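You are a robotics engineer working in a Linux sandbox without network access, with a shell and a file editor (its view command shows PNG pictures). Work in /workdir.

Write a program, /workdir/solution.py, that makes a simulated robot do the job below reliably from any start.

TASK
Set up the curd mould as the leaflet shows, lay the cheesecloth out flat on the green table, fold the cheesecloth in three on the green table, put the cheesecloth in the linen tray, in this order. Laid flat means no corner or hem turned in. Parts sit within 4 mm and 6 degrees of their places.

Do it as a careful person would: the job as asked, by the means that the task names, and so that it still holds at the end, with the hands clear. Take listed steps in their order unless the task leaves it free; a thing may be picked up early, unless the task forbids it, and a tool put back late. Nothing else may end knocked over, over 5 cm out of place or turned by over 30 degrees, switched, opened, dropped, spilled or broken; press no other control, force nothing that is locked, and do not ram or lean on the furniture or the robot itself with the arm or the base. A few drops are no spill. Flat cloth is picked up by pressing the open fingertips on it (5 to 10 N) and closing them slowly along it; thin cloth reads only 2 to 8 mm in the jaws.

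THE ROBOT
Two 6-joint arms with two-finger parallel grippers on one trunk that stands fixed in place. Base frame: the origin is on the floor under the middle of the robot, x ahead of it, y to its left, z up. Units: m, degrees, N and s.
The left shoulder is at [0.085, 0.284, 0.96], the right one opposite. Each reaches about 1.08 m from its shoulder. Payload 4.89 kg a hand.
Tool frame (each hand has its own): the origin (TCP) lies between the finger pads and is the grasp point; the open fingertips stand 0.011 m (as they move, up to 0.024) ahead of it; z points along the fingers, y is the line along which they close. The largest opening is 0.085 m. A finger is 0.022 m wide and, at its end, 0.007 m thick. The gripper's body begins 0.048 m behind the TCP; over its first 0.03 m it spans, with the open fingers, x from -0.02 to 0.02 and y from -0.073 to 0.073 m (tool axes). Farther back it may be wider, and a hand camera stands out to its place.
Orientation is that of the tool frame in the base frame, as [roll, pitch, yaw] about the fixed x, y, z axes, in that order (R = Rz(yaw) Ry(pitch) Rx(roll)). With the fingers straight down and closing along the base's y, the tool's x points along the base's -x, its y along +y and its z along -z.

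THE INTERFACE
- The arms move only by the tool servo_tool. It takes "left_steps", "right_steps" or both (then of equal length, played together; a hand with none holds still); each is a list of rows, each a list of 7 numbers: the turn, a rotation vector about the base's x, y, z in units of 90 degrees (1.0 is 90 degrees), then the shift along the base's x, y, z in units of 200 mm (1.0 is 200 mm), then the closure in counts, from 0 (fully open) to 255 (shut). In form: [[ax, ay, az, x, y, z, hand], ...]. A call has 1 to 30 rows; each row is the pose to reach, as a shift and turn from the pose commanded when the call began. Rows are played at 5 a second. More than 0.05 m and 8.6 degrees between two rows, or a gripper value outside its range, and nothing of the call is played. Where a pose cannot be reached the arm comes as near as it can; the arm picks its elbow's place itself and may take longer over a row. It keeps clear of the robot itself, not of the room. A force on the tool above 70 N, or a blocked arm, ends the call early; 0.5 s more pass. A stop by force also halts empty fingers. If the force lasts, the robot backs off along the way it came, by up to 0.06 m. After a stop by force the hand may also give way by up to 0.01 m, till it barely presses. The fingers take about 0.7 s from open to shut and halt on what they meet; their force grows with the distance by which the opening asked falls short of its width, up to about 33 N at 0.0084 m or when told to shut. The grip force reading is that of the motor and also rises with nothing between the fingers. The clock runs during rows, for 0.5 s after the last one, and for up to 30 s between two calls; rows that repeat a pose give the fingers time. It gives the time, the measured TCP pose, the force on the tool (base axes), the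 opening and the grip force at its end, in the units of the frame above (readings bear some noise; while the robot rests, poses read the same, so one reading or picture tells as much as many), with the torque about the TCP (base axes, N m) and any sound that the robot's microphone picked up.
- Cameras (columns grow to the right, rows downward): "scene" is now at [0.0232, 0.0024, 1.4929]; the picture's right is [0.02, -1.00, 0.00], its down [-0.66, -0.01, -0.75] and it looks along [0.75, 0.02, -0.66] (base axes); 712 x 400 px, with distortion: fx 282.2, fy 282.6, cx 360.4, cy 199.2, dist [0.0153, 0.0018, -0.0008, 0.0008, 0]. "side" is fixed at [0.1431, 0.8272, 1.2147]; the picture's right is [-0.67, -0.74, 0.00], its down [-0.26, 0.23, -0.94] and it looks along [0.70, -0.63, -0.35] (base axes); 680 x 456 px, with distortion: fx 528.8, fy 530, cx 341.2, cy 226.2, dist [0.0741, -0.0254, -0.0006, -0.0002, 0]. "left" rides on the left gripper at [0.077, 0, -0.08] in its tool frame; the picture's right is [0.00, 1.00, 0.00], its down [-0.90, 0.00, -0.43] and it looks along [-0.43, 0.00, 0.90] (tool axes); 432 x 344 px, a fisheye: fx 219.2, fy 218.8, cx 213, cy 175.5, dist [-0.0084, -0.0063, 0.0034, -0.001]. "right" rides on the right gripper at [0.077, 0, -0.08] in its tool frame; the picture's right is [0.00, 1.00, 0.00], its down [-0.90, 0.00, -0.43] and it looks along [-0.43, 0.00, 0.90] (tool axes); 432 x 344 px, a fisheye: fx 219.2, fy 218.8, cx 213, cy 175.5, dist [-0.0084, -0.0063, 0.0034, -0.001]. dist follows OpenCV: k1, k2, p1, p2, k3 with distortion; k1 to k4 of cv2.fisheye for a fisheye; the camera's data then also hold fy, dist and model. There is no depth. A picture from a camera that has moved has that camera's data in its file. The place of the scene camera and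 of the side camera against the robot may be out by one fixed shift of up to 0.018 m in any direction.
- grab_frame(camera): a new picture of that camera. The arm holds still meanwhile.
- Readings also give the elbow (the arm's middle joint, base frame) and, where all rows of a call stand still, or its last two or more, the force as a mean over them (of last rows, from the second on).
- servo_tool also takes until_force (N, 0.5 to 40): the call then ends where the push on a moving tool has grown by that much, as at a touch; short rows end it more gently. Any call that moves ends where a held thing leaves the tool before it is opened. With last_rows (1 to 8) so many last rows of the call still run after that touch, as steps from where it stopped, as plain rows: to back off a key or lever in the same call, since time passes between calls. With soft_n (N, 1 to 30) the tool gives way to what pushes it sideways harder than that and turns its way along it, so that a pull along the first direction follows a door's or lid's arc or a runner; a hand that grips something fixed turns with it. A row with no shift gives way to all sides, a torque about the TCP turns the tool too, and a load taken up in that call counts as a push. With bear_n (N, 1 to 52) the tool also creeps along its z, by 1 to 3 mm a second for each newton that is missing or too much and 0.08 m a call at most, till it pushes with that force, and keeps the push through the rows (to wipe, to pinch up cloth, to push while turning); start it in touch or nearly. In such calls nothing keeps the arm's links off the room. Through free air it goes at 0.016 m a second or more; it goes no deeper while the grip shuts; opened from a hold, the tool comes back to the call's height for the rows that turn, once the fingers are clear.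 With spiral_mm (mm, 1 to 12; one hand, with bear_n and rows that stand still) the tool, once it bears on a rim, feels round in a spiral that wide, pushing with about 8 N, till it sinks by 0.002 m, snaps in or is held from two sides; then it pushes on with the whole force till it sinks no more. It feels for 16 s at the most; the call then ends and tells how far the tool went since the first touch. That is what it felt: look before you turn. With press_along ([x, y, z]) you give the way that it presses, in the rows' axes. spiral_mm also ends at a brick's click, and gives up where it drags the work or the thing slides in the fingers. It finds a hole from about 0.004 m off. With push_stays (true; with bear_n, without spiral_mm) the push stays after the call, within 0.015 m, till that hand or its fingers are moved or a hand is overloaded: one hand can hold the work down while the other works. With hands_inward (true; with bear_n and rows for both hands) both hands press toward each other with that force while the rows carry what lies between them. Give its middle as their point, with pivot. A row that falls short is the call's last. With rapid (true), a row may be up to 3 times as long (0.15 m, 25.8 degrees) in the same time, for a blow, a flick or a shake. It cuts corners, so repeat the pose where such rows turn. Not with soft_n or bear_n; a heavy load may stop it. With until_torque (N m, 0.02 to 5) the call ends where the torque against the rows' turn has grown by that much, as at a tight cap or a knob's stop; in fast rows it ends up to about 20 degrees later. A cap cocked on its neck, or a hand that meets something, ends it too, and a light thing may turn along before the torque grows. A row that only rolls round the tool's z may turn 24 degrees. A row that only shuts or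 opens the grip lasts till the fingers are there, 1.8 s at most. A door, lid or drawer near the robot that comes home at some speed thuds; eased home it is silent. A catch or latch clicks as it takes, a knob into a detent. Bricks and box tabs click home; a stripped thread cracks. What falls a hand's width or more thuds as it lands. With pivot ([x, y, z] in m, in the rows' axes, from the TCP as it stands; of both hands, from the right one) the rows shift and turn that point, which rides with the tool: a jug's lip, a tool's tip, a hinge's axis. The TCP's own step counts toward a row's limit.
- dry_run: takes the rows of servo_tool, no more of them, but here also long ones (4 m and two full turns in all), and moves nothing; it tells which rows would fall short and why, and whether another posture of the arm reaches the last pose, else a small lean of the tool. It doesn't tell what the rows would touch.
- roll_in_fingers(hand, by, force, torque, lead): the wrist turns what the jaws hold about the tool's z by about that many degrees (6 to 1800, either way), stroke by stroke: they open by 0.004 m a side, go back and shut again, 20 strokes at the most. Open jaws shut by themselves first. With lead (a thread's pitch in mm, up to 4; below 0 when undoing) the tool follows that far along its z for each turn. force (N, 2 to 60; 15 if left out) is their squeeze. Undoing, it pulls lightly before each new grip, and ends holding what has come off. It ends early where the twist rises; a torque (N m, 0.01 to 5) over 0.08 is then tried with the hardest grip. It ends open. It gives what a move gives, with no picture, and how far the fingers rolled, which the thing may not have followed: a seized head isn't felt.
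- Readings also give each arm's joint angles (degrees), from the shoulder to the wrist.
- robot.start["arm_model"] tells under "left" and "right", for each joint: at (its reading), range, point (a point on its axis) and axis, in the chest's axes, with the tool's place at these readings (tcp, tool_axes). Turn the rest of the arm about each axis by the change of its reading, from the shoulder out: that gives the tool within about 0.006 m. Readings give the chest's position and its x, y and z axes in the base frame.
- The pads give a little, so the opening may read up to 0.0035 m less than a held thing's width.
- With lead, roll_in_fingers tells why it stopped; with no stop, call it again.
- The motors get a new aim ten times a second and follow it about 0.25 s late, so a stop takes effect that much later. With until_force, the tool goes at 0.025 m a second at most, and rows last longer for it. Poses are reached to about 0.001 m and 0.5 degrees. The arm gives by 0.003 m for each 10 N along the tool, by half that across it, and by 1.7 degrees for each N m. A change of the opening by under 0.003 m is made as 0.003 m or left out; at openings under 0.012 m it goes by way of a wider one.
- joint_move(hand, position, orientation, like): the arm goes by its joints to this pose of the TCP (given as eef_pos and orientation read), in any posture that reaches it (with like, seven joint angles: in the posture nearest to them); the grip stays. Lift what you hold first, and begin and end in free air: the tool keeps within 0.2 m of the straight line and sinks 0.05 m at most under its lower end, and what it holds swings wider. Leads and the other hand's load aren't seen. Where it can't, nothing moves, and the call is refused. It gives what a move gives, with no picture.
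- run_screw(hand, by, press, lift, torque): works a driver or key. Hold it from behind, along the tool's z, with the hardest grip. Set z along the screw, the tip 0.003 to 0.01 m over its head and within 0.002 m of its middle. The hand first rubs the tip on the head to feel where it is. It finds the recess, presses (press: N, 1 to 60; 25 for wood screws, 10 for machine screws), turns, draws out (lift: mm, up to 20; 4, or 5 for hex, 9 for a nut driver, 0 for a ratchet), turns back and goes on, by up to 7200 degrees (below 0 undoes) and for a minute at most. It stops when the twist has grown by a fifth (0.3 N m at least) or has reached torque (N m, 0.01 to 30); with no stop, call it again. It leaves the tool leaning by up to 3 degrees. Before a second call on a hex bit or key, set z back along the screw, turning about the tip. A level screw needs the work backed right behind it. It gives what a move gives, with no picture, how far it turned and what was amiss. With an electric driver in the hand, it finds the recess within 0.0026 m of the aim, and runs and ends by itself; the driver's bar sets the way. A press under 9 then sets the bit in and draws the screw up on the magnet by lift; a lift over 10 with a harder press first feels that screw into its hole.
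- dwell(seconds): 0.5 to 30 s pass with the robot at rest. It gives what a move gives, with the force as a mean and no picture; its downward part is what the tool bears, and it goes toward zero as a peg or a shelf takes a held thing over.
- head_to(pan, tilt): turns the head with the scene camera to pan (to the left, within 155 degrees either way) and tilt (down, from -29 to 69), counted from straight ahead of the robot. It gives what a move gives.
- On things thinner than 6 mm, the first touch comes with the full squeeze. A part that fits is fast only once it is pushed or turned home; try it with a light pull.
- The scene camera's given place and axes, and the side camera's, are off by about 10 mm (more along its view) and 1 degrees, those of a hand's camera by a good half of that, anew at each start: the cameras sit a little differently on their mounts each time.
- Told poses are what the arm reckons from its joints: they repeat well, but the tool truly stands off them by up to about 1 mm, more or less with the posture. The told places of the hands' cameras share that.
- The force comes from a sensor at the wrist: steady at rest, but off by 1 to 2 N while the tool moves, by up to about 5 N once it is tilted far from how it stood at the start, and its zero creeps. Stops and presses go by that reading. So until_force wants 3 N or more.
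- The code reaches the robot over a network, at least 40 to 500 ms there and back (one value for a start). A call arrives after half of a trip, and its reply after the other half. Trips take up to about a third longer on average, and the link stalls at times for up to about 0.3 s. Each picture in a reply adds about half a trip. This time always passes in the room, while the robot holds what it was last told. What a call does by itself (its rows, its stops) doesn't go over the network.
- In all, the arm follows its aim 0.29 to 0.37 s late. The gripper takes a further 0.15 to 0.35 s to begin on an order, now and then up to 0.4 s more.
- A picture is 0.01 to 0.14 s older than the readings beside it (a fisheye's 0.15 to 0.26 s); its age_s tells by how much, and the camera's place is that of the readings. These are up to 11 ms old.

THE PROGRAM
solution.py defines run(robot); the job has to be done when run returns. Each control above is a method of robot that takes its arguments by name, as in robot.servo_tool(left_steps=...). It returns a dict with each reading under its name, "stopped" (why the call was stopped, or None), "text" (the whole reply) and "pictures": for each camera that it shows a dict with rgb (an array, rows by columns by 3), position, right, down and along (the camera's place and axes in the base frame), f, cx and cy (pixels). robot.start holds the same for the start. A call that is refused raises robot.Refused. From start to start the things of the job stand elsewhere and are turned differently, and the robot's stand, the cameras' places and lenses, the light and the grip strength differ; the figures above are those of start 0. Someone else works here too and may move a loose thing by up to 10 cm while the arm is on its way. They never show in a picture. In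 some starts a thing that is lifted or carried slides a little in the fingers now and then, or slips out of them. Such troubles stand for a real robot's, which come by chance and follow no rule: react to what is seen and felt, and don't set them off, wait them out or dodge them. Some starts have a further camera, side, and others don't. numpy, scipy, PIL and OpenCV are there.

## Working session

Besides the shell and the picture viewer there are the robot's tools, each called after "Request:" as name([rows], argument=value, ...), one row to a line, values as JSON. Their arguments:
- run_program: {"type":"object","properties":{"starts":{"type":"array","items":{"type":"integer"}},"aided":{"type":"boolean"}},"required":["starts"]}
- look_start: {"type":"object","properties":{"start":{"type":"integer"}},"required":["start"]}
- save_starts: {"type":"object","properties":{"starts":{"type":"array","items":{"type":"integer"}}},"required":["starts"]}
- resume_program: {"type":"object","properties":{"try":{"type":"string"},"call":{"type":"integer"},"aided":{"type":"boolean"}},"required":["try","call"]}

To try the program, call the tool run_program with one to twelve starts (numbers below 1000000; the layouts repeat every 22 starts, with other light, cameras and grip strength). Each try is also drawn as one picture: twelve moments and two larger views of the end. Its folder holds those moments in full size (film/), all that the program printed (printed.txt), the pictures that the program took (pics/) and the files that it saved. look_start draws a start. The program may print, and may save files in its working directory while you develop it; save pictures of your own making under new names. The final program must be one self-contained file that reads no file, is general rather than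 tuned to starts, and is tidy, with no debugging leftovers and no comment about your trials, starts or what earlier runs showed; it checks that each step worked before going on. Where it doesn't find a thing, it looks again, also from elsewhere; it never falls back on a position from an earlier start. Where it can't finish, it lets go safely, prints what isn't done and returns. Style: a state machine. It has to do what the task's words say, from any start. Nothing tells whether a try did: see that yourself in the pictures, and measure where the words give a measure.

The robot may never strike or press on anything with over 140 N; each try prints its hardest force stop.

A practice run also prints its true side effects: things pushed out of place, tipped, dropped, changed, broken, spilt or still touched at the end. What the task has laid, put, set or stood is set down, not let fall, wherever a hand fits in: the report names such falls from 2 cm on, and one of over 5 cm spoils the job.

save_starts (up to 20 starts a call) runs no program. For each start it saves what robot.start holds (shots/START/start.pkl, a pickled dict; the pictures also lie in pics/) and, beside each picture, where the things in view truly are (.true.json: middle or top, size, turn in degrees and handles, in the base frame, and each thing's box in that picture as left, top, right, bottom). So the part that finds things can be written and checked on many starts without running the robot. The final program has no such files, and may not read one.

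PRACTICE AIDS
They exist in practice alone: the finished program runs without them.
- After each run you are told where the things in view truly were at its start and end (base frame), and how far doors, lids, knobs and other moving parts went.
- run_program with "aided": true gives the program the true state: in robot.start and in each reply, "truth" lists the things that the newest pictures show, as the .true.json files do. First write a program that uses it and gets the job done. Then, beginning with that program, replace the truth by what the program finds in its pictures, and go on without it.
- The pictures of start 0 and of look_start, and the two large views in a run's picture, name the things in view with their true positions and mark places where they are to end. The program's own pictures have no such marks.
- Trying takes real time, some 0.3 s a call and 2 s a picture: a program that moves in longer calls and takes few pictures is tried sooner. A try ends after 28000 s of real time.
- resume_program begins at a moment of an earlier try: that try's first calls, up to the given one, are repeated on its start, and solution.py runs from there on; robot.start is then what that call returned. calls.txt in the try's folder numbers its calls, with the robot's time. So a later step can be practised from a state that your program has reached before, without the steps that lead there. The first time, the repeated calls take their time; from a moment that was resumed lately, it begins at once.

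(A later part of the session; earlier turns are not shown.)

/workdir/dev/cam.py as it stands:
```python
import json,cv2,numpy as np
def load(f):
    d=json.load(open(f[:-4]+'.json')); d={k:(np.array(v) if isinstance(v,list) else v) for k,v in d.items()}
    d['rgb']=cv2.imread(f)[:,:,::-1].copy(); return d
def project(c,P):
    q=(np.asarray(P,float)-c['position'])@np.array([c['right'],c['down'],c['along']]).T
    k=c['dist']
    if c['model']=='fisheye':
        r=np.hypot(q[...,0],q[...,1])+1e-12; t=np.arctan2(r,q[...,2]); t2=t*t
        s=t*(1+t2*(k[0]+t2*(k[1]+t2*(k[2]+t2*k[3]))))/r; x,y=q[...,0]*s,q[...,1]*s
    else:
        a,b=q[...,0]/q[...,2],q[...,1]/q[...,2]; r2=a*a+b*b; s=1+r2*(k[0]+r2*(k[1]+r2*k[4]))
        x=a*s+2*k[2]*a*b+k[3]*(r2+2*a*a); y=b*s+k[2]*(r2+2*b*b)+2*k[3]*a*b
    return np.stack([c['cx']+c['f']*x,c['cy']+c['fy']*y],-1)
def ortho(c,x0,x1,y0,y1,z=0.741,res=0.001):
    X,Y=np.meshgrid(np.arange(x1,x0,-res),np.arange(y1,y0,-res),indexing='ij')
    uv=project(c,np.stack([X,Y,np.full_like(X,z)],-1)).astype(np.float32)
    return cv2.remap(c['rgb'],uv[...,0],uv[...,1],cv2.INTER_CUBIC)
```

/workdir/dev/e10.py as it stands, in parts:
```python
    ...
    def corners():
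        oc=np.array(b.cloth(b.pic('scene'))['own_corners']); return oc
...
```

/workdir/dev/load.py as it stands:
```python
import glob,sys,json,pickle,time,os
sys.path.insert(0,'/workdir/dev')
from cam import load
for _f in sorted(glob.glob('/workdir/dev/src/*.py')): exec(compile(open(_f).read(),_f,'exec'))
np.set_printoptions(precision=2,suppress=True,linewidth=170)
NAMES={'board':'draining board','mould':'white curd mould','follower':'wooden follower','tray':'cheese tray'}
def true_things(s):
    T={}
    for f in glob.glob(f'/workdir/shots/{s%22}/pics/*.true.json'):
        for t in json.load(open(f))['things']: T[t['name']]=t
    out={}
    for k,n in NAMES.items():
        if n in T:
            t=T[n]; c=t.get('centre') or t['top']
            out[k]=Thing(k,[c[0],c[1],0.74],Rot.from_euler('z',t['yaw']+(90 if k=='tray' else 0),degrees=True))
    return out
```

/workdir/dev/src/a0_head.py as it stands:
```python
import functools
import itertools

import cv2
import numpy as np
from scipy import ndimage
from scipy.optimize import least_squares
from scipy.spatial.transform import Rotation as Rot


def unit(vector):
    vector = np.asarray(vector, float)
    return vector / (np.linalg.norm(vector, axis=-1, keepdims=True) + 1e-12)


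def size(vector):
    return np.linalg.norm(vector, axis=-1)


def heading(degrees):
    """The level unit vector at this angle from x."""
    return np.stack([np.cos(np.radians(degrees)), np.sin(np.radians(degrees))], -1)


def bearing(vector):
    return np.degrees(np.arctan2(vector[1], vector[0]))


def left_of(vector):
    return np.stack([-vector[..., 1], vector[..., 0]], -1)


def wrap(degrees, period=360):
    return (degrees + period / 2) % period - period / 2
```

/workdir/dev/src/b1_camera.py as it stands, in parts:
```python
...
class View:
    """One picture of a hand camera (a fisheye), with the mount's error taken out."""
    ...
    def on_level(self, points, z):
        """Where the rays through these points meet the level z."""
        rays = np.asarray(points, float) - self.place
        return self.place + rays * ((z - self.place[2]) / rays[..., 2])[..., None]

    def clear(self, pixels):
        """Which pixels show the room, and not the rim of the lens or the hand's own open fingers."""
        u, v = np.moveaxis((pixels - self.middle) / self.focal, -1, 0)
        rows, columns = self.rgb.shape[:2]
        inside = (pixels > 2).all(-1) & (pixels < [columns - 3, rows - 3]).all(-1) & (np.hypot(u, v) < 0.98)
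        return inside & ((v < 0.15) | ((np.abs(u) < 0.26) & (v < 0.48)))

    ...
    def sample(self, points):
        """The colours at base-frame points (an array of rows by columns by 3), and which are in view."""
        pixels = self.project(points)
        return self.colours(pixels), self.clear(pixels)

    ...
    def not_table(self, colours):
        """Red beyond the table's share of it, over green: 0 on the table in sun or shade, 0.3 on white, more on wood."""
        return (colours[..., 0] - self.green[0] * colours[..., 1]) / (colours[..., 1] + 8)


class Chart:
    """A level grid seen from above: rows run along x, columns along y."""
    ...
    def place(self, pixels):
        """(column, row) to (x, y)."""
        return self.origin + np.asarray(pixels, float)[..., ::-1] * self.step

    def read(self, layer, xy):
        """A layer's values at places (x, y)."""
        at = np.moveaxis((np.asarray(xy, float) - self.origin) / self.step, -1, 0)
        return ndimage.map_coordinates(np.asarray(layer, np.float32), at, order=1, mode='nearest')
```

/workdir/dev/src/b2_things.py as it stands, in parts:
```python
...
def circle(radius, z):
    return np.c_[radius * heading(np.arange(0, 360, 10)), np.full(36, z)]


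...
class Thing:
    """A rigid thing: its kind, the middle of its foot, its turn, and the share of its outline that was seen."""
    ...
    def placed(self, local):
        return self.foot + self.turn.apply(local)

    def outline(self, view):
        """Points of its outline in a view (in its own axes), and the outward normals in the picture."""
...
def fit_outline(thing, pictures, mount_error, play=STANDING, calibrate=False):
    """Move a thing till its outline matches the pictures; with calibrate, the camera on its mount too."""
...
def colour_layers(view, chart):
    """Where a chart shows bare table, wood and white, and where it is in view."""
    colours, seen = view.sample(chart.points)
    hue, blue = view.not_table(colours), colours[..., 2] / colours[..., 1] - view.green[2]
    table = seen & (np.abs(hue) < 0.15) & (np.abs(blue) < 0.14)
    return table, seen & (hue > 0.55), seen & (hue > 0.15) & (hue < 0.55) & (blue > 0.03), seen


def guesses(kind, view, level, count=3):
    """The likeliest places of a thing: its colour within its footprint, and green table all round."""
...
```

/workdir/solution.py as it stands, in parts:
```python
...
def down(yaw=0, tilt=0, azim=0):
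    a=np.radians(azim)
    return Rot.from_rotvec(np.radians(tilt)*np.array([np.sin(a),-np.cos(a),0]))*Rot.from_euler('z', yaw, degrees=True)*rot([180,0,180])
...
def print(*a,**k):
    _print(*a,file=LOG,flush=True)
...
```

```bash
cd /workdir; cat > dev/src/c1_arms.py <<'E'

# ---------------------------------------------------------------- arms

HANDS = ('left', 'right')
SIDE = {'left': 1, 'right': -1}
OTHER = {'left': 'right', 'right': 'left'}
TIP = 0.0237                             # the shut fingertips stand this far ahead of the TCP
OPEN, SHUT = 0.085, -0.01
FINGERS_DOWN = Rot.from_euler('xyz', [180, 0, 180], degrees=True)
PRESS = dict(bear_n=7, press_along=[0, 0, -1])


class Blocked(Exception):
    """An arm didn't get where it was sent."""


class Pose:
    """A hand's pose: where its shut fingertips are, its yaw (0: closing along y, camera toward the robot),
    the level direction in which the fingers lean (its length in degrees), and the opening."""

    def __init__(self, tip, yaw=0.0, lean=(0.0, 0.0), opening=OPEN):
        self.tip, self.yaw, self.lean, self.opening = np.array(tip, float), yaw, np.array(lean, float), opening
        self.turn = (Rot.from_rotvec([self.lean[1], -self.lean[0], 0], degrees=True)
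                     * Rot.from_euler('z', yaw, degrees=True) * FINGERS_DOWN)
        self.along = self.turn.apply([0, 0, 1])
        self.tcp = self.tip - TIP * self.along

    @staticmethod
    def of(tcp, turn, opening, near_yaw):
        along = turn.apply([0, 0, 1])
        lean = unit(along[:2]) * np.degrees(np.arccos(min(-along[2], 1.0)))
        yaw = np.degrees((Pose(tcp, 0, lean).turn.inv() * turn).as_rotvec()[2])
        return Pose(tcp + TIP * along, near_yaw + wrap(-yaw - near_yaw), lean, opening)

    def but(self, **changes):
        return Pose(**{**dict(tip=self.tip, yaw=self.yaw, lean=self.lean, opening=self.opening), **changes})

    def shifted(self, xy=(0, 0), z=0.0):
        return self.but(tip=self.tip + [*xy, z])

    def at_height(self, z):
        return self.but(tip=[*self.tip[:2], z])

    def toward(self, other, share):
        return Pose(*(a + (b - a) * share for a, b in ((self.tip, other.tip), (self.yaw, other.yaw),
                                                       (self.lean, other.lean), (self.opening, other.opening))))

    def balls(self):
        """The hand as balls: their middles and radii. The first four are the fingers."""
        half = max(self.opening, 0) / 2
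        balls = np.array([[0, half + 0.003, 0.012, 0.011], [0, -half - 0.003, 0.012, 0.011],
                          [0, half + 0.013, -0.02, 0.015], [0, -half - 0.013, -0.02, 0.015],
                          [0, 0.053, -0.063, 0.022], [0, -0.053, -0.063, 0.022], [0.08, 0, -0.095, 0.028],
                          [0, 0, -0.1, 0.045], [0, 0, -0.16, 0.048], [0, 0, -0.24, 0.06]])
        return self.tcp + self.turn.apply(balls[:, :3]), balls[:, 3]


def shoulder(hand):
    """Where the arm's first two axes cross."""
    return np.array([0.06, 0.42 * SIDE[hand], 0.96])


def within_reach(hand, pose):
    """Whether the elbow stays bent and the last joint off its stops."""
    wrist = pose.tcp - 0.242 * pose.along - shoulder(hand)
    plane = bearing(wrist) + SIDE[hand] * np.degrees(np.arcsin(min(0.134 / size(wrist[:2]), 1.0)))
    across = np.r_[heading(plane + 90), 0]
    forearm = wrist - across * (wrist @ across) - 0.1 * unit(np.cross(pose.along, across))
    return size(forearm) < 0.8 and abs(pose.yaw - plane) < 160


def reaching(hand, pose, level=False):
    """The pose with the least lean that the arm reaches, or None. With level, the fingertips stay equally high."""
    outward = unit((pose.tip - shoulder(hand))[:2])
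    way = heading(pose.yaw) * np.sign(heading(pose.yaw) @ outward) if level else outward
    for lean in range(0, 27 if level else 66, 2):
        leaned = pose.but(lean=pose.lean + way * lean)
        if within_reach(hand, leaned):
            return leaned
    return None


def gap_between(one, other):
    (a, radius_a), (b, radius_b) = one.balls(), other.balls()
    return (size(a[:, None] - b) - radius_a[:, None] - radius_b).min()


class Solid:
    """An upright block with rounded corners that the hands keep off."""

    def __init__(self, xy, top, half=(0.0, 0.0), yaw=0.0, radius=0.0):
        self.xy, self.top, self.half, self.yaw, self.radius = np.array(xy), top, np.array(half), yaw, radius

    def beside(self, xy):
        """How far places lie outside its footprint."""
        local = np.abs((np.asarray(xy) - self.xy) @ heading(np.array([self.yaw, self.yaw + 90])).T) - self.half
        return size(np.maximum(local, 0)) + np.minimum(local.max(axis=-1), 0) - self.radius

    def distance(self, points):
        beyond = np.stack([self.beside(points[:, :2]), points[:, 2] - self.top], -1)
        return size(np.maximum(beyond, 0)) + np.minimum(beyond.max(axis=-1), 0)


def room_for(pose, solids, level):
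    """The least gap between the hand and the solids, or between its body and the table."""
    middles, radii = pose.balls()
    return min([(solid.distance(middles) - radii).min() for solid in solids] + [(middles[:, 2] - radii)[4:].min() - level])


class Arms:
    """Moves the hands through poses and keeps the newest readings."""

    def __init__(self, robot):
        self.robot, self.reading = robot, robot.start
        self.yaws = {hand: 0.0 for hand in HANDS}
        self.openings = {hand: SHUT if self.width(hand) < 0.013 else self.width(hand) for hand in HANDS}

    def width(self, hand):
        return self.reading[hand + '_width']

    def force(self, hand):
        return np.array(self.reading[hand + '_wrist_force'])

    def pose(self, hand):
        turn = Rot.from_euler('xyz', self.reading[hand + '_orientation'], degrees=True)
        return Pose.of(np.array(self.reading[hand + '_eef_pos']), turn, self.openings[hand], self.yaws[hand])

    def picture(self, hand):
        return self.robot.grab_frame(camera=hand)['pictures'][hand]

    def go(self, *legs, **options):
        """Play legs, each a dict of poses by hand, with 'step' (m a row) and 'rows' (at least) if wanted.
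        Returns whether a touch asked for by until_force ended it."""
        hands = [hand for hand in HANDS if any(hand in leg for leg in legs)]
        path = [{hand: self.pose(hand) for hand in hands}]
        for leg in legs:
            ends = {hand: (path[-1][hand], leg.get(hand, path[-1][hand])) for hand in hands}
            rows = max(leg.get('rows', 1), *(int(np.ceil(max(
                max(size(b.tip - a.tip), size(b.tcp - a.tcp)) / leg.get('step', 0.044),
                np.hypot(b.yaw - a.yaw, size(b.lean - a.lean)) / 7.5))) for a, b in ends.values()))
            path += [{hand: a.toward(b, (i + 1) / rows) for hand, (a, b) in ends.items()} for i in range(rows)]
        for first in range(1, len(path), 30):
            if self.play(path[first:first + 30], options):
                return True
        return False

    def play(self, path, options):
        steps = {}
        for hand in path[0]:
            now = self.pose(hand)
            steps[hand + '_steps'] = [
                [*map(float, (row[hand].turn * now.turn.inv()).as_rotvec(degrees=True) / 90),
                 *map(float, (row[hand].tcp - now.tcp) / 0.2),
                 float(np.interp(row[hand].opening, [SHUT, 0.005, 0.036, 0.0675, OPEN], [255, 217, 148, 54, 0]))]
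                for row in path]
        self.reading = self.robot.servo_tool(**steps, **options)
        missed = 0.0
        for hand, aim in path[-1].items():
            self.yaws[hand], self.openings[hand] = aim.yaw, aim.opening
            off = self.pose(hand).tip - aim.tip
            missed = max(missed, size(off[:2] if 'bear_n' in options else off))
        if self.reading['stopped'] and 'until_force' in options:
            return True
        if missed > 0.015:
            raise Blocked(self.reading['stopped'] or 'out of reach')
        return False

    def stay(self, hands, rows, **options):
        return self.go({**{hand: self.pose(hand) for hand in hands}, 'rows': rows}, **options)
E
cat > dev/src/d1_cloth.py <<'E'

# ---------------------------------------------------------------- the cloth in a picture

CLOTH = 0.316                            # the cheesecloth's side
MARGIN = (0.031, 0.049)                  # the first blue line runs this far inside a hem


class Vertex:
    """A point that juts out of the cloth's outline, with how much it looks like one of the cloth's own corners."""

    def __init__(self, xy, arms, likeness, height=0.0):
        self.xy, self.arms, self.likeness, self.height = xy, arms, likeness, height
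        self.inward = unit(arms[0] + arms[1])
        self.angle = np.degrees(np.arccos(np.clip(arms[0] @ arms[1], -1, 1)))


class Sight:
    """The cloth as one view shows it, drawn on a chart at the table's level."""

    def __init__(self, view, chart, hidden):
        self.view, self.chart = view, chart
        colours, self.seen = view.sample(chart.points)
        colours = cv2.GaussianBlur(colours, (0, 0), 0.8)
        red, green, blue = np.moveaxis(colours, -1, 0)
        self.table = self.seen & (np.abs(view.not_table(colours)) < 0.13) & (blue / green < view.green[2] + 0.1)
        pale = self.seen & ~hidden & ((blue - view.green[2] * green) / (green + 15) > 0.085) & (red < 1.2 * green)
        pale = ndimage.binary_opening(ndimage.binary_closing(pale, iterations=2), iterations=2)
        labels, count = ndimage.label(pale)
        areas = np.bincount(labels.ravel(), minlength=2)[1:] * chart.step ** 2
        self.mask = ndimage.binary_fill_holes(labels == 1 + np.argmax(areas)) if count else pale
        self.area = self.mask.sum() * chart.step ** 2
        self.blueness = (blue - red) / (blue + red)
        self.outline = np.zeros((0, 2))
        self.vertices = []
        if self.area > 0.002:
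            self.blueness -= np.percentile(self.blueness[self.mask], 35)
            self.outline = self.trace()
            self.vertices = self.find_vertices()

    def trace(self):
        """The outline, a point every millimetre."""
        contours = cv2.findContours(self.mask.astype(np.uint8), cv2.RETR_EXTERNAL, cv2.CHAIN_APPROX_NONE)[0]
        points = ndimage.gaussian_filter1d(self.chart.place(max(contours, key=len)[:, 0]), 1.2, axis=0, mode='wrap')
        length = np.r_[0, np.cumsum(size(np.diff(points, axis=0)))]
        return np.stack([np.interp(np.arange(0, length[-1], 0.001), length, points[:, k]) for k in (0, 1)], -1)

    def find_vertices(self):
        points = self.outline
        back, ahead = np.roll(points, 16, axis=0) - points, np.roll(points, -16, axis=0) - points
        sharpness = np.sum(unit(back) * unit(ahead), axis=1)
        sharpness[self.chart.read(self.mask, points + 0.006 * unit(unit(back) + unit(ahead))) < 0.5] = -1
        peaks = (sharpness == ndimage.maximum_filter1d(sharpness, 25, mode='wrap')) & (sharpness > -0.8)
        return [self.vertex(index) for index in np.flatnonzero(peaks)]

    def vertex(self, index):
        tip, arms, middles, bends = self.outline[index], [], [], []
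        for way in (-1, 1):
            side = self.outline.take(index + way * np.arange(5, 27), axis=0, mode='wrap')
            arm = np.linalg.svd(side - side.mean(axis=0))[2][0]
            arms.append(arm * np.sign(arm @ (side.mean(axis=0) - tip)))
            middles.append(side.mean(axis=0))
            bends.append(np.std(side @ left_of(arm)))
        vertex = Vertex(tip, arms, 0.0)
        if 60 < vertex.angle < 120:
            reach = np.linalg.solve(np.transpose([arms[0], -arms[1]]), middles[1] - middles[0])
            meet = middles[0] + reach[0] * arms[0]
            shape = (np.exp(-((vertex.angle - 90) / 20) ** 2) * np.exp(-(max(bends) / 0.0014) ** 2)
                     * np.exp(-(max(size(meet - tip) - 0.0035, 0) / 0.003) ** 2))
            lines = [self.line_inside(meet, a, b) for a, b in (arms, arms[::-1])]
            vertex = Vertex(meet if size(meet - tip) < 0.007 else tip, arms,
                            shape * self.plain(meet, arms) * (0.15 + 0.3 * sum(lines) + 0.25 * min(lines)))
        return vertex

    def line_inside(self, tip, hem, across):
        """How clearly (0 to 1) a blue line runs beside a hem at the cloth's margin."""
        depths = np.arange(0.022, 0.058, 0.001)
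        places = tip + depths[:, None, None] * across + np.arange(0.005, 0.026, 0.002)[None, :, None] * hem
        profile = np.mean((self.chart.read(self.blueness, places) * self.chart.read(self.mask, places)), axis=1)
        ridge = profile[7:-7] - np.maximum(profile[:-14], profile[14:])
        return float(np.clip(ridge[(depths[7:-7] > MARGIN[0]) & (depths[7:-7] < MARGIN[1])].max() / 0.05, 0, 1))

    def plain(self, tip, arms):
        """How free of blue (0 to 1) the square between a corner and its first lines is."""
        steps = np.arange(0.004, 0.027, 0.002)
        places = tip + steps[:, None, None] * arms[0] + steps[None, :, None] * arms[1]
        return float(np.clip(1.5 - np.percentile(self.chart.read(self.blueness, places), 93) / 0.04, 0, 1))
E
```

```text
(no output)
```

```bash
cd /workdir; python - <<'E'
s=open('dev/src/d1_cloth.py').read()
s=s.replace("""        return [self.vertex(index) for index in np.flatnonzero(peaks)]
""","""        return [self.vertex(index) for index in np.flatnonzero(peaks) if self.shows(points[index])]

    def shows(self, xy):
        return self.chart.read(self.seen, xy + 0.015 * heading(np.arange(0, 360, 45))).min() > 0.5

    def raised(self, xy, heights):
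        \"\"\"Where what shows at xy on the chart truly is, if it stands so high over the table.\"\"\"
        return xy + np.outer(heights, self.view.place[:2] - xy) / (self.view.place[2] - self.chart.z)
""")
s+='''

class Cloth:
    """The cloth as several views show it together: its footprint, and its vertices with their heights."""

    def __init__(self, sights):
        self.sights, self.chart = sights, sights[0].chart
        shown, denied = (np.any(layers, axis=0) for layers in
                         zip(*((sight.mask, sight.table & ~sight.mask) for sight in sights)))
        self.mask = shown & ~denied
        self.area = self.mask.sum() * self.chart.step ** 2
        self.found = self.area > 0.002
        if self.found:
            self.points = self.chart.xy[self.mask]
            self.middle = self.points.mean(axis=0)
            self.box = cv2.boxPoints(cv2.minAreaRect(self.points.astype(np.float32))).astype(float)
            self.sides = size(self.box - np.roll(self.box, 1, axis=0))[:2]
            self.vertices = self.merge_vertices()

    def merge_vertices(self):
        heights = np.arange(0, 0.05, 0.002)
        left = sorted(((vertex, sight, sight.raised(vertex.xy, heights)) for sight in self.sights
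                       for vertex in sight.vertices), key=lambda entry: (-round(entry[0].likeness, 1), entry[0].angle))
        merged = []
        while left:
            vertex, sight, ray = left.pop(0)
            misses = np.array([np.min([size(entry[2] - ray) for entry in left if entry[1] is other]
                                      + [np.full(len(heights), 0.008)], axis=0) for other in self.sights])
            k = np.argmin(misses.sum(axis=0) + 0.04 * heights)
            same = [(vertex, sight, ray)] + [entry for entry in left if size(entry[2][k] - ray[k]) < 0.008]
            left = [entry for entry in left if size(entry[2][k] - ray[k]) >= 0.008]
            best = sorted([entry[0].likeness for entry in same] + [0.0])[-2:]
            if all(size(ray[k] - other.xy) > 0.015 for other in merged):
                merged.append(Vertex(np.mean([entry[2][k] for entry in same], axis=0), vertex.arms, np.mean(best), heights[k]))
        return merged

    def corners(self):
        """The vertices nearest to the corners of the box round it."""
        return [min(self.vertices, key=lambda vertex: size(vertex.xy - corner)) for corner in self.box]

    def lies_flat(self):
        """Whether it covers its whole square, with four square corners lying low."""
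        if self.area < 0.92 * CLOTH ** 2 or len(self.vertices) < 4:
            return False
        corners = self.corners()
        places = np.array([corner.xy for corner in corners])
        return (size(places - np.roll(places, 1, axis=0)).min() > CLOTH - 0.022
                and size(places - np.roll(places, 2, axis=0)).min() > 1.414 * CLOTH - 0.02
                and all(abs(corner.angle - 90) < 20 and corner.height < 0.02 for corner in corners))

    def lies_folded(self):
        """Whether it is a tidy strip, a third as wide as it is long."""
        return (abs(self.sides.min() - CLOTH / 3) < 0.025 and abs(self.sides.max() - CLOTH) < 0.03
                and self.area > 0.8 * self.sides.prod())
'''
open('dev/src/d1_cloth.py','w').write(s)
E
cat > dev/src/e1_room.py <<'E'

# ---------------------------------------------------------------- the table and what stands on it

USUAL_LEVEL = 0.74                       # only to aim the first look; the table's height is then felt
LOOKOUTS = {'left': [(0.80, 0.30), (0.72, 0.42), (0.76, 0.10), (0.86, 0.40)],
            'right': [(0.80, -0.27), (0.74, -0.45), (0.74, -0.05), (0.84, -0.35)]}
TOPS = {'board': 0.026, 'mould': 0.058, 'follower': 0.045, 'tray': 0.03}
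WATCHER = {'board': 'left', 'mould': 'left', 'follower': 'left', 'tray': 'right'}


class Missing(Exception):
    """Something can't be found or reached."""


class Room:
    """What is known of the table and the things on it, and the looks that find them."""

    def __init__(self, arms):
        self.arms = arms
        self.level = USUAL_LEVEL
        self.mounts = {hand: np.zeros(6) for hand in HANDS}
        self.things = {}
        self.leaflet = []
        self.edge = self.end = None      # x of the table's near edge, y of its left end

    def view(self, hand):
        return View(self.arms.picture(hand), self.mounts[hand])

    def hover(self, hand, xy, height, yaw=0.0):
        """A pose with open fingers over a place, leaning as far as reach and the wall at the table's end ask."""
        lean = 0.0 if self.end is None else np.clip(200 * (xy[1] - self.end + 0.17), 0, 30)
        pose = reaching(hand, Pose([*xy, self.level + height], yaw, (0, lean)))
        if pose is None:
            raise Missing('a place is out of reach')
        return pose

    def rest(self, hand):
        return Pose([0.56, 0.4 * SIDE[hand], self.level + 0.28])

    def travel(self, poses, height=0.14):
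        """Go to poses by way of free air."""
        starts = {hand: self.arms.pose(hand) for hand in poses}
        legs = [{hand: pose.at_height(max(pose.tip[2], self.level + height)) for hand, pose in ends.items()}
                for ends in (starts, poses)]
        self.arms.go(*legs, poses)

    def feel_level(self):
        """Touch a bare spot of the table to learn its height."""
        self.travel({hand: self.hover(hand, LOOKOUTS[hand][0], 0.31) for hand in HANDS})
        chart = Chart(0.5, 0.9, -0.6, 0.1, self.level, 0.005)
        bare = ndimage.distance_transform_edt(np.pad(ndimage.binary_closing(
            colour_layers(self.view('right'), chart)[0], iterations=2), 1))[1:-1, 1:-1] * chart.step
        if bare.max() < 0.05:
            raise Missing('no bare spot on the table')
        above = self.hover('right', chart.xy[np.unravel_index(np.argmax(bare), bare.shape)], 0.07).but(opening=SHUT)
        self.travel({'right': above})
        if not self.arms.go({'right': above.shifted(z=-0.14), 'step': 0.005}, until_force=4):
            raise Missing('the table')
        self.arms.stay(['right'], 3, bear_n=4, press_along=[0, 0, -1])
        self.level = self.arms.pose('right').tip[2]
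        self.arms.go({'right': above})

    def calibrate(self, kind):
        """Find a thing from above, then learn the camera's place on the hand by looking at it from three sides."""
        hand = WATCHER[kind]
        height, ahead = (0.12, 0.025) if kind == 'board' else (0.24, 0.0)
        for lookout in LOOKOUTS[hand]:
            self.travel({hand: self.hover(hand, lookout, 0.31)})
            pictures = [self.arms.picture(hand)]
            for guess in guesses(kind, View(pictures[0]), self.level, count=1):
                for yaw in (-85, 0, 85):
                    self.travel({hand: self.hover(hand, guess.xy + ahead * heading(yaw), height, yaw)}, height)
                    pictures.append(self.arms.picture(hand))
                thing, error = fit_outline(guess, pictures, np.zeros(6), calibrate=True)
                if thing.seen > 0.45:
                    self.things[kind], self.mounts[hand] = thing, error
                    return View(pictures[0], error)
        raise Missing('the ' + kind)

    def measure_table(self, view):
        """The table's near edge and left end, and where the leaflet stands."""
        chart = Chart(0.4, 1.15, view.place[1] - 0.45, view.place[1] + 0.6, self.level, 0.003)
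        table, _, white, _ = colour_layers(view, chart)
        table = ndimage.binary_opening(table, iterations=2)
        self.edge = float(np.median(chart.xy[np.argmax(table, axis=0), 0, 0][table.any(axis=0)]))
        self.end = float(np.percentile(chart.xy[table][:, 1], 99.8))
        for mould in guesses('mould', view, self.level):
            white &= ~self.covered(view, chart, [mould], 0.012)
        labels = ndimage.label(ndimage.binary_opening(white, iterations=1))[0]
        for label in range(1, labels.max() + 1):
            points = chart.xy[labels == label]
            front = np.percentile(points[:, 0], 1)
            foot = points[points[:, 0] < front + 0.025, 1]
            if np.ptp(foot) > 0.12 and front > self.things['board'].xy[0] and foot.max() > self.things['board'].xy[1]:
                self.leaflet += [Solid([front + 0.1 + back, foot.min() + 0.25], self.level + top, (0.1, 0.25))
                                 for back, top in ((0.0, 0.09), (0.03, 0.18), (0.06, 0.27))]

    def covered(self, view, chart, things, margin):
        """The part of a chart that things hide from a view."""
        hidden = np.zeros(chart.xy.shape[:2], np.uint8)
        for thing in things:
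            flat = view.on_level(thing.placed(SHAPES[thing.kind]), chart.z)[:, :2]
            cv2.fillConvexPoly(hidden, cv2.convexHull(np.int32((flat - chart.origin)[:, ::-1] / chart.step)), 1)
        return ndimage.distance_transform_edt(1 - hidden) * chart.step < margin if things else hidden > 0

    def refit(self, thing, picture, play=STANDING):
        return fit_outline(thing, [picture], self.mounts[WATCHER[thing.kind]], play)[0]

    def find(self, kind):
        """Look for a thing on the table: where it was, then from the lookouts, and last from close above it."""
        hand = WATCHER[kind]
        height, ahead = (0.26, 0.0) if kind == 'tray' else (0.13, 0.035)
        lookouts = list(LOOKOUTS[hand])
        thing = self.things.pop(kind, None)
        for _ in range(8):
            if thing is None and not lookouts:
                break
            self.travel({hand: self.hover(hand, lookouts.pop(0), 0.31) if thing is None
                         else self.hover(hand, thing.xy + [ahead, 0], height)}, 0.13)
            was, thing = thing, spot(kind, self.arms.picture(hand), self.mounts[hand], self.level)
            if was is not None and thing is not None and size(thing.xy - was.xy) < 0.03:
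                self.things[kind] = thing
                return thing
        raise Missing('the ' + kind)

    def solids(self, without=()):
        """What the hands have to keep off."""
        solids = list(self.leaflet)
        for kind, thing in self.things.items():
            if kind in without:
                continue
            top, half = thing.foot[2] + TOPS[kind], SHAPES[kind][:, :2].max(axis=0)
            if kind == 'follower':
                solids += [Solid(thing.xy, top, radius=0.013), Solid(thing.xy, thing.foot[2] + 0.013, radius=half[0])]
            else:
                solids.append(Solid(thing.xy, top, radius=half[0]) if kind == 'mould' else Solid(thing.xy, top, half, thing.yaw))
        return solids

    def allows(self, hand, pose, without=()):
        return pose is not None and within_reach(hand, pose) and room_for(pose, self.solids(without), self.level) > 0.004

    def lane(self):
        """The y of the right and left bounds of the free stretch of table between the tray and the board."""
        tray, board = (self.things[kind].placed(SHAPES[kind])[:, 1] for kind in ('tray', 'board'))
        return tray.max(), board.min()

    def sight(self, hand, chart):
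        view = self.view(hand)
        hidden = self.covered(view, chart, [self.things[kind] for kind in ('mould',) if kind in self.things], 0.006)
        for solid in self.leaflet[:1]:
            hidden |= solid.beside(chart.xy) < 0.012
        hidden |= (chart.xy[..., 0] < self.edge - 0.002) | (chart.xy[..., 1] < self.things['tray'].xy[1] - 0.11)
        return Sight(view, chart, hidden)

    def look_at_cloth(self):
        """Look over the lane with both hands, from its near and from its far part."""
        middle = np.mean(self.lane())
        chart = Chart(self.edge - 0.03, self.edge + 0.55, middle - 0.36, middle + 0.36, self.level + 0.001, 0.00125)
        sights = []
        for ahead, height in ((0.31, 0.17), (0.13, 0.17), (0.2, 0.29)):
            self.travel({hand: self.hover(hand, [self.edge + ahead, middle + 0.11 * SIDE[hand]], height) for hand in HANDS})
            sights += [self.sight(hand, chart) for hand in HANDS]
        cloth = Cloth(sights)
        if not cloth.found:
            raise Missing('the cheesecloth')
        return cloth
E
cat > dev/src/f1_parts.py <<'E'

# ---------------------------------------------------------------- setting up the mould

class Fitter:
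    """Takes a part of the curd mould with the left hand and sets it into the part below it."""

    SEATS = {'mould': ('board', 0.018), 'follower': ('mould', 0.0375)}     # the part below, the seat's height in it
    WIDTHS = {'mould': (0.003, 0.012), 'follower': (0.017, 0.032)}         # what the jaws read when they hold it

    def __init__(self, room):
        self.room, self.arms = room, room.arms

    def holds(self, kind):
        low, high = self.WIDTHS[kind]
        return low < self.arms.width('left') < high

    def grips(self, thing):
        """Ways to take it, the best first: the mould by its wall, the follower by its knob."""
        for turn in (0, -30, 30, -60, 60, -90, 90, -120, 120, 180):
            if thing.kind == 'mould':
                out = heading(turn - 90)
                yield Pose(thing.placed([0, 0, 0.041]) + np.r_[0.041 * out, 0], wrap(turn, 180),
                           np.degrees(-thing.up[:2]) - 7.5 * out, 0.034)
            elif abs(turn) <= 90:
                yield Pose(thing.placed([0, 0, 0.018]), turn, np.degrees(-thing.up[:2]), 0.055)

    def take(self, thing):
        """Grip it and lift it a little. Returns whether it is in the hand."""
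        grip = next((grip for grip in self.grips(thing) if self.room.allows('left', grip, [thing.kind])), None)
        if grip is None:
            raise Missing('a way to grip the ' + thing.kind)
        above = grip.shifted(z=0.04)
        self.room.travel({'left': above.but(opening=OPEN)}, 0.13)
        again = self.room.refit(thing, self.arms.picture('left'))
        if again.seen < 0.4 or size(again.xy - thing.xy) > 0.005:
            return False
        self.arms.go({'left': above, 'rows': 2})
        if not self.arms.go({'left': grip, 'step': 0.005}, until_force=5):
            self.arms.go({'left': grip.but(opening=SHUT), 'rows': 3}, {'rows': 2})
            if self.holds(thing.kind):
                self.in_hand = grip, thing
                self.arms.go({'left': grip.but(opening=SHUT).shifted(z=0.012), 'step': 0.006})
                if self.holds(thing.kind):
                    return True
        self.release(grip.opening)
        return False

    def held(self):
        """Where the part in the hand is now."""
        (then, thing), now = self.in_hand, self.arms.pose('left')
        turn = now.turn * then.turn.inv()
        return Thing(thing.kind, now.tcp + turn.apply(thing.foot - then.tcp), turn * thing.turn)

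    def pose_for(self, foot):
        """The hand's pose that holds the part upright with its foot there."""
        thing, now = self.held(), self.arms.pose('left')
        turn = Rot.from_rotvec(np.cross(thing.up, [0, 0, 1]))
        return Pose.of(foot + turn.apply(now.tcp - thing.foot), turn * now.turn, SHUT, now.yaw)

    def carry(self, base):
        """Bring the part low over what lies on the way, till it hangs just over its base."""
        thing = self.held()
        solids = self.room.solids([thing.kind])[len(self.room.leaflet):]
        way = np.linspace(thing.xy, base.xy, max(2, int(size(base.xy - thing.xy) / 0.01)))
        heights = np.max([np.where(solid.beside(way) < 0.06, solid.top, self.room.level) for solid in solids], axis=0)
        heights = ndimage.maximum_filter1d(heights, 3) + 0.011
        legs = [{'left': self.pose_for(np.r_[way[i], z]), 'step': 0.025}
                for i in range(len(way) - 1) if i == 0 or heights[i] != heights[i + 1]
                for z in (heights[i], heights[i + 1])]
        self.arms.go(*legs, {'left': self.pose_for(np.r_[base.xy, heights[-1]]), 'step': 0.025})

    def set_into(self, kind):
        """With the part in the hand: line it up over its base by sight, lower it till it stands, and let go."""
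        base_kind, seat = self.SEATS[kind]
        for _ in range(6):
            base = self.room.things[base_kind]
            self.carry(base)
            if not self.holds(kind):
                break
            picture = self.arms.picture('left')
            thing = self.room.refit(self.held(), picture, LOOSE)
            if thing.seen > 0.35:
                self.in_hand = self.arms.pose('left'), thing
            again = self.room.refit(base, picture)
            if again.seen < 0.2 or size(again.xy - base.xy) > 0.005:
                break
            if size(self.held().xy - base.xy) > 0.004:
                continue
            over = self.pose_for(np.r_[base.xy, base.foot[2] + TOPS[base_kind] + 0.005])
            self.arms.go({'left': over})
            self.arms.go({'left': self.pose_for(base.foot + [0, 0, seat - 0.008]), 'step': 0.003}, until_force=4)
            if self.holds(kind) and self.held().foot[2] < base.foot[2] + seat + 0.004:
                self.room.things[kind] = self.held()
                self.release()
                return True
        self.put_down(kind)
        return False

    def put_down(self, kind):
        """Stand what the hand may still hold on the table, where it was taken from."""
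        if self.holds(kind):
            home = self.room.things[kind]
            self.carry(home)
            self.arms.go({'left': self.pose_for(home.foot - [0, 0, 0.01]), 'step': 0.004}, until_force=4)
        self.release()

    def release(self, opening=None):
        now = self.arms.pose('left')
        now = now.but(opening=opening or max(self.arms.width('left'), 0.008) + 0.022)
        self.arms.go({'left': now, 'rows': 3}, {'rows': 2}, {'left': now.shifted(z=0.06), 'step': 0.02})

    def look_at_seat(self):
        """Look at the board from above. Returns the picture, and the mould if it is on the board, else None."""
        board = self.room.things['board']
        self.room.travel({'left': self.room.hover('left', board.xy + [0.04, 0], 0.16)}, 0.13)
        picture = self.arms.picture('left')
        again = self.room.refit(board, picture)
        if again.seen < 0.3 or size(again.xy - board.xy) > 0.005:
            self.room.find('board')
            return self.look_at_seat()
        mould = self.room.refit(Thing('mould', again.foot + [0, 0, self.SEATS['mould'][1]]), picture)
        self.room.things['board'] = again
        if mould.seen < 0.55:
            return picture, None
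        self.room.things['mould'] = mould
        return picture, mould

    def covered(self, picture, mould):
        """Whether the follower lies within the mould: wood all round inside the rim, and the rim all white."""
        view = View(picture, self.room.mounts['left'])
        inside, rim = (view.not_table(view.sample(mould.placed(circle(*ring))[None])[0]) for ring in ((0.028, 0.05), (0.0445, 0.058)))
        return np.mean(inside > 0.55) > 0.9 and np.mean(rim < 0.55) > 0.9
E
cat > dev/src/g1_handler.py <<'E'

# ---------------------------------------------------------------- handling the cloth

class Pinch:
    """A hand's pose on the cloth, the way from its outer to its inner finger, and the vertex that it takes."""

    def __init__(self, pose, inward, vertex=None):
        self.pose, self.inward, self.vertex = pose, inward, vertex


class Handler:
    """Pinches the cloth up from the table and lays it down again."""

    OPENING, INSET = 0.062, 0.03

    def __init__(self, room):
        self.room, self.arms = room, room.arms
        self.random = np.random.default_rng(0)

    def holds(self, hand):
        return self.arms.openings[hand] == SHUT and self.arms.width(hand) > 0.0007

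    def pinches(self, hand, vertex):
        """The ways in which a hand can take a vertex: closing toward it, or askew where things are in the way."""
        for skew in (0, -40, 40):
            inward = heading(bearing(vertex.inward) + skew)
            middle = vertex.xy + self.INSET * unit(inward + 0.5 * vertex.inward)
            for yaw in sorted((wrap(bearing(inward) + turn) for turn in (-90, 90)), key=abs):
                pose = reaching(hand, Pose([*middle, self.room.level], yaw, opening=self.OPENING), level=True)
                if self.room.allows(hand, pose) and (middle - self.OPENING / 2 * inward)[0] > self.room.edge:
                    yield Pinch(pose, inward, vertex)

    def pinch(self, pinches, keep_inner=True):
        """Press the open fingertips on the cloth and close them slowly. Returns the hands that hold cloth."""
        poses = {hand: pinch.pose for hand, pinch in pinches.items()}
        self.room.travel({hand: pose.shifted(z=0.07) for hand, pose in poses.items()})
        self.arms.go({**{hand: pose.shifted(z=0.012) for hand, pose in poses.items()}, 'step': 0.02})
        for _ in range(3):
            self.arms.stay(poses, 5, **PRESS)
            if all(self.arms.force(hand)[2] > 3.5 for hand in poses):
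                break
        shifts = {hand: pinch.inward * pinch.pose.opening / 2 * keep_inner for hand, pinch in pinches.items()}
        self.arms.go({**{hand: self.arms.pose(hand).shifted(shifts[hand]).but(opening=SHUT) for hand in poses}, 'rows': 8},
                     **PRESS)
        self.arms.go({**{hand: self.arms.pose(hand).shifted(z=0.025) for hand in poses}, 'step': 0.008})
        return [hand for hand in poses if self.holds(hand)]

    def let_go(self, hands, outward=None):
        """Open the fingers, moving them outward meanwhile so that the inner one stays, and rise."""
        opened = {hand: self.arms.pose(hand).shifted(0.025 * outward[hand] if outward else (0, 0)).but(opening=0.055)
                  for hand in hands}
        self.arms.go({**opened, 'rows': 4}, {'rows': 2}, {**{hand: pose.shifted(z=0.09) for hand, pose in opened.items()}, 'step': 0.03})

    # -- one hand

    def plan_trail(self, cloth):
        """The vertex to hang the cloth by: a corner if one shows, else a point that juts out far."""
        def merit(vertex):
            return vertex.likeness + size(vertex.xy - cloth.middle) - 3 * vertex.height + self.random.uniform(0, 0.1)

        spare = [Vertex(cloth.middle + 0.03 * heading(way), [-heading(way)] * 2, 0.0) for way in (180, 135, 225, 90)]
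        for vertex in sorted(cloth.vertices, key=merit, reverse=True) + spare:
            for hand in sorted(HANDS, key=lambda hand: size(vertex.xy - shoulder(hand)[:2])):
                for pinch in self.pinches(hand, vertex):
                    return {hand: pinch}
        raise Missing('a way to reach the cheesecloth')

    def trail(self, hand):
        """Let the cloth hang out from one hand, and lay it down the lane from far to near."""
        room, now = self.room, self.arms.pose(hand)
        middle, side = np.mean(room.lane()), SIDE[hand]
        yaw = float(np.clip(now.yaw, -90, 90))
        high = room.level + 0.46
        near = Pose([room.edge + 0.05, middle - 0.05 * side, room.level + 0.01], yaw, opening=SHUT)
        far = next(pose for ahead in np.arange(0.44, 0.1, -0.02)
                   if (pose := reaching(hand, Pose([room.edge + ahead, middle + 0.06 * side, high], yaw, opening=SHUT))))
        near = reaching(hand, near)
        self.arms.go({hand: reaching(hand, now.but(lean=(0, 0)).at_height(room.level + 0.3)) or now.at_height(room.level + 0.3)},
                     {hand: far}, {'rows': 3})
        way = [reaching(hand, far.toward(near, share).but(lean=(0, 0))) for share in np.linspace(0, 1, 7)[1:]]
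        self.arms.go(*({hand: pose, 'step': 0.03} for pose in way))
        self.let_go([hand], {hand: np.array([-0.5, 0])})

    # -- two hands

    def laying(self, hand, x, half_span, height, yaw):
        tip = [self.room.edge + x, np.mean(self.room.lane()) + SIDE[hand] * half_span, self.room.level + height]
        return reaching(hand, Pose(tip, yaw, opening=SHUT))

    LAYS = {True: [(-0.04, 0.38), (-0.04, 0.14), (0.02, 0.036), (0.16, 0.03), (0.3, 0.02), (0.32, 0.008)],
            False: [(0.4, 0.35), (0.31, 0.27), (0.22, 0.19), (0.13, 0.1), (0.07, 0.03), (0.045, 0.008)]}

    def plan_pair(self, vertices):
        """How both hands take these vertices and lay the cloth so that the corners needn't be twisted.
        Returns the pinches, the yaws for laying, and whether it is drawn away from the robot; or None."""
        turn = wrap(90 - bearing(vertices['left'].xy - vertices['right'].xy))
        if abs(turn) > 115:
            return None
        turned = {hand: bearing(vertex.inward) + turn for hand, vertex in vertices.items()}
        away = sum(heading(way)[0] for way in turned.values()) < 0.3
        options = {}
        for hand, vertex in vertices.items():
            natural = -SIDE[hand] * (135 if away else 45)
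            twist = turn + wrap(natural - turned[hand])
            options[hand] = [(pinch, pinch.pose.yaw + twist) for pinch in self.pinches(hand, vertex) if all(
                self.room.allows(hand, self.laying(hand, x, 0.14, height, pinch.pose.yaw + twist))
                for x, height in self.LAYS[away])]
        for (left, left_yaw), (right, right_yaw) in itertools.product(options['left'], options['right']):
            plan = {'left': left, 'right': right}, {'left': left_yaw, 'right': right_yaw}, away
            shut = {hand: pinch.pose.shifted(0.03 * pinch.inward).but(opening=SHUT) for hand, pinch in plan[0].items()}
            if min(gap_between(poses['left'], poses['right']) for poses in self.lifting(shut, plan[1])) > 0.015 \
                    and gap_between(left.pose, right.pose) > 0.015:
                return plan
        return None

    def lifting(self, poses, yaws):
        """The way from where both hands hold the cloth to where it hangs between them over the lane."""
        left, right = poses['left'].tip, poses['right'].tip
        start = np.r_[(left + right) / 2, bearing(left - right), size(left - right) / 2]
        end = np.r_[self.room.edge + 0.17, np.mean(self.room.lane()), self.room.level + 0.38, 90, min(start[4], 0.12)]
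        end[3] = start[3] + wrap(end[3] - start[3])
        way = []
        for rise, share in ((0, 0), (0.3, 0), (0.5, 0.15), (0.7, 0.35), (0.9, 0.6), (1, 0.8), (1, 1)):
            x, y, z, angle, half = start + (end - start) * [share, share, rise, share, share]
            upright = {hand: Pose([*([x, y] + SIDE[hand] * half * heading(angle)), z],
                                  pose.yaw + (yaws[hand] - pose.yaw) * share, opening=SHUT) for hand, pose in poses.items()}
            way.append({hand: reaching(hand, pose) or pose for hand, pose in upright.items()} if rise else poses)
        return way

    def plan_spread(self, cloth):
        """The pair of vertices most likely to be the two ends of a hem, and its plan; or None."""
        ranked = []
        for left, right in itertools.permutations(cloth.vertices, 2):
            span = size(left.xy - right.xy)
            if 0.14 < span < CLOTH + 0.012 and max(left.likeness, right.likeness) > 0.25:
                line = unit(right.xy - left.xy)
                facing = max(arm @ line for arm in left.arms) + max(-arm @ line for arm in right.arms)
                merit = (left.likeness + 0.1) * (right.likeness + 0.1) * (0.2 + span) * (2.2 + facing)
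                outward = left_of(line) @ (left.inward + right.inward) < 0.3
                ranked.append((merit * (1.0 if outward else 0.7) * self.random.uniform(0.85, 1), left, right))
        for _, left, right in sorted(ranked, key=lambda entry: -entry[0])[:12]:
            plan = self.plan_pair({'left': left, 'right': right})
            if plan:
                return plan
        return None

    def spread(self, yaws, away):
        """Lift the cloth with both hands, draw it taut and lay it along the lane. Returns whether it was laid."""
        self.arms.go(*self.lifting({hand: self.arms.pose(hand) for hand in HANDS}, yaws)[1:], {'rows': 2})
        if not all(map(self.holds, HANDS)):
            return False
        apart = {hand: self.laying(hand, 0.17, 0.165, 0.38, yaws[hand]) for hand in HANDS}
        if not self.arms.go({**apart, 'step': 0.004}, until_force=3) or not all(map(self.holds, HANDS)):
            return False
        half = (self.arms.pose('left').tip - self.arms.pose('right').tip)[1] / 2 - 0.002
        legs = [{hand: self.laying(hand, x, half, height, yaws[hand]) for hand in HANDS} for x, height in self.LAYS[away]]
        self.arms.go(*legs[:2], *({**leg, 'step': 0.03} for leg in legs[2:-1]), {**legs[-1], 'step': 0.01})
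        self.let_go(HANDS, {hand: heading(SIDE[hand] * (45 if away else 135)) for hand in HANDS})
        return True

    def drop_to_one(self, keep):
        """Go on with one hand: the other lets go, and the cloth is trailed down."""
        other = OTHER[keep]
        now = self.arms.pose(other).but(opening=OPEN)
        self.arms.go({other: now, 'rows': 3}, {other: now.shifted(z=0.06)})
        self.room.travel({other: self.room.rest(other)})
        self.trail(keep)

    # -- folding

    def fold(self, cloth):
        """Pinch a ridge along the third line and carry it over to the hem on the tray's side."""
        corners = np.array(sorted((corner.xy for corner in cloth.corners()), key=lambda xy: xy[0]))
        ends = [pair[np.argsort(-pair[:, 1])] for pair in (corners[:2], corners[2:])]
        along = unit(ends[1].mean(axis=0) - ends[0].mean(axis=0))
        ways = [unit(pair[1] - pair[0]) for pair in ends]
        spots = [pair[1] - way * CLOTH * 2 / 3 + along * inset for pair, way, inset in zip(ends, ways, (0.02, -0.02))]
        plans = []
        for hands in (HANDS, HANDS[::-1]):
            arcs = {hand: [reaching(hand, Pose([*(spot + way * 0.075 * (1 - np.cos(a)) + along * slack * (a > 0)),
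                                                self.room.level + (0.065 * np.sin(a) + 0.004 + 0.012 * a / np.pi) * (a > 0)],
                                               bearing(way) + 90, opening=SHUT), level=a == 0)
                           for a in np.linspace(0, np.pi, 13)]
                    for hand, spot, way, slack in zip(hands, spots, ways, (0.002, -0.002))}
            if all(pose is not None for arc in arcs.values() for pose in arc):
                plans.append((max(size(pose.lean) for arc in arcs.values() for pose in arc), arcs))
        if not plans:
            return False
        arcs = min(plans, key=lambda plan: plan[0])[1]
        held = self.pinch({hand: Pinch(arc[0].but(opening=0.067), ways[0]) for hand, arc in arcs.items()}, keep_inner=False)
        if len(held) == 2:
            self.arms.go(*({hand: arc[i] for hand, arc in arcs.items()} for i in range(2, 13)))
        self.let_go(HANDS)
        return len(held) == 2
E
cat > dev/src/h1_job.py <<'E'

# ---------------------------------------------------------------- the job

class Job:
    """The state machine. Each state is a method that returns the next state's name."""

    VISITS = {'survey': 3, 'check_mould': 16, 'check_cloth': 30}
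    STEPS = ['the curd mould set up', 'the cheesecloth laid flat', 'the cheesecloth folded in three',
             'the cheesecloth in the tray']

    def __init__(self, robot):
        self.arms = Arms(robot)
        self.room = Room(self.arms)
        self.fitter, self.handler = Fitter(self.room), Handler(self.room)
        self.done = 0                    # how many of the steps hold
        self.cloth = self.plan = None
        self.areas = []

    def survey(self):
        self.room.feel_level()
        self.room.calibrate('tray')
        self.room.travel({'right': self.room.rest('right')})
        self.room.measure_table(self.room.calibrate('board'))
        self.room.find('follower')
        return 'check_mould'

    def check_mould(self):
        picture, mould = self.fitter.look_at_seat()
        if mould is None or size(mould.xy - self.room.things['board'].xy) > 0.0035:
            self.plan = mould or self.room.find('mould')
            return 'fit_part'
        if not self.fitter.covered(picture, mould):
            self.plan = self.room.find('follower')
            return 'fit_part'
        self.done = 1
        return 'check_cloth'

    def fit_part(self):
        if self.fitter.take(self.plan):
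            self.fitter.set_into(self.plan.kind)
        return 'check_mould'

    def check_cloth(self):
        self.cloth = self.room.look_at_cloth()
        if self.cloth.lies_flat():
            self.done = 2
            return 'fold'
        self.areas.append(self.cloth.area)
        stuck = len(self.areas) > 3 and max(self.areas[-3:]) < min(self.areas[-4] + 0.005, 0.8 * CLOTH ** 2)
        self.plan = None if stuck else self.handler.plan_spread(self.cloth)
        return 'spread' if self.plan else 'trail'

    def trail(self):
        self.areas.clear()
        pinches = self.handler.plan_trail(self.cloth)
        hand, = pinches
        self.room.travel({OTHER[hand]: self.room.rest(OTHER[hand])})
        if self.handler.pinch(pinches):
            self.handler.trail(hand)
        else:
            self.handler.let_go([hand])
        return 'check_cloth'

    def spread(self):
        pinches, yaws, away = self.plan
        if len(self.handler.pinch(pinches)) < 2:
            self.handler.let_go(HANDS)
        elif not self.handler.spread(yaws, away):
            self.handler.drop_to_one(max(HANDS, key=lambda hand: (self.handler.holds(hand), pinches[hand].vertex.likeness)))
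        return 'check_cloth'

    def fold(self):
        if not self.handler.fold(self.cloth):
            return 'check_cloth'
        self.cloth = self.room.look_at_cloth()
        if not self.cloth.lies_folded():
            return 'check_cloth'
        self.done = 3
        return 'finish'

    def finish(self):
        self.room.travel({hand: self.room.rest(hand) for hand in HANDS})
        for step in self.STEPS[self.done:]:
            print('Not done:', step)

    def run(self, state='survey'):
        visits = collections.Counter()
        while state:
            visits[state] += 1
            if visits[state] > self.VISITS.get(state, 99):
                state = 'finish'
            state = getattr(self, state)()


def run(robot):
    Job(robot).run()
E
sed -i 's/^import functools/import collections\nimport functools/' dev/src/a0_head.py
cat > dev/hooks.py <<'E'

# ======== development hooks
import os, time, pickle, json, traceback
np.set_printoptions(precision=3, suppress=True, linewidth=200)
_LOG = open('log.txt', 'w'); _T0 = time.time(); _N = [0]; START = int(os.getcwd().split('start')[-1])
def note(*a): print(*a, file=_LOG, flush=True)
_TRUTH = {}
def _truth(o):
    for t in o.get('truth', []): _TRUTH[t['name']] = t
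class _Robot:
    def __init__(s, r): s._r = r; s.start = r.start; s.Refused = r.Refused; _truth(r.start)
    def __getattr__(s, name):
        f = getattr(s._r, name)
        def call(**k):
            o = f(**k); _N[0] += 1; _truth(o)
            if name == 'servo_tool':
                hs = [h for h in HANDS if h + '_steps' in k]
                note('#%d t=%.0f r=%.0f' % (_N[0], o['time_s'], time.time() - _T0), 'n%d' % len(k[hs[0] + '_steps']), ','.join(x for x in k if 'steps' not in x and x != 'press_along'),
                     *['%s %s F%s w%.4f g%.0f' % (h[0].upper(), o[h + '_eef_pos'], o[h + '_wrist_force'], o[h + '_width'], o[h + '_grip_force']) for h in hs], o['stopped'] or '')
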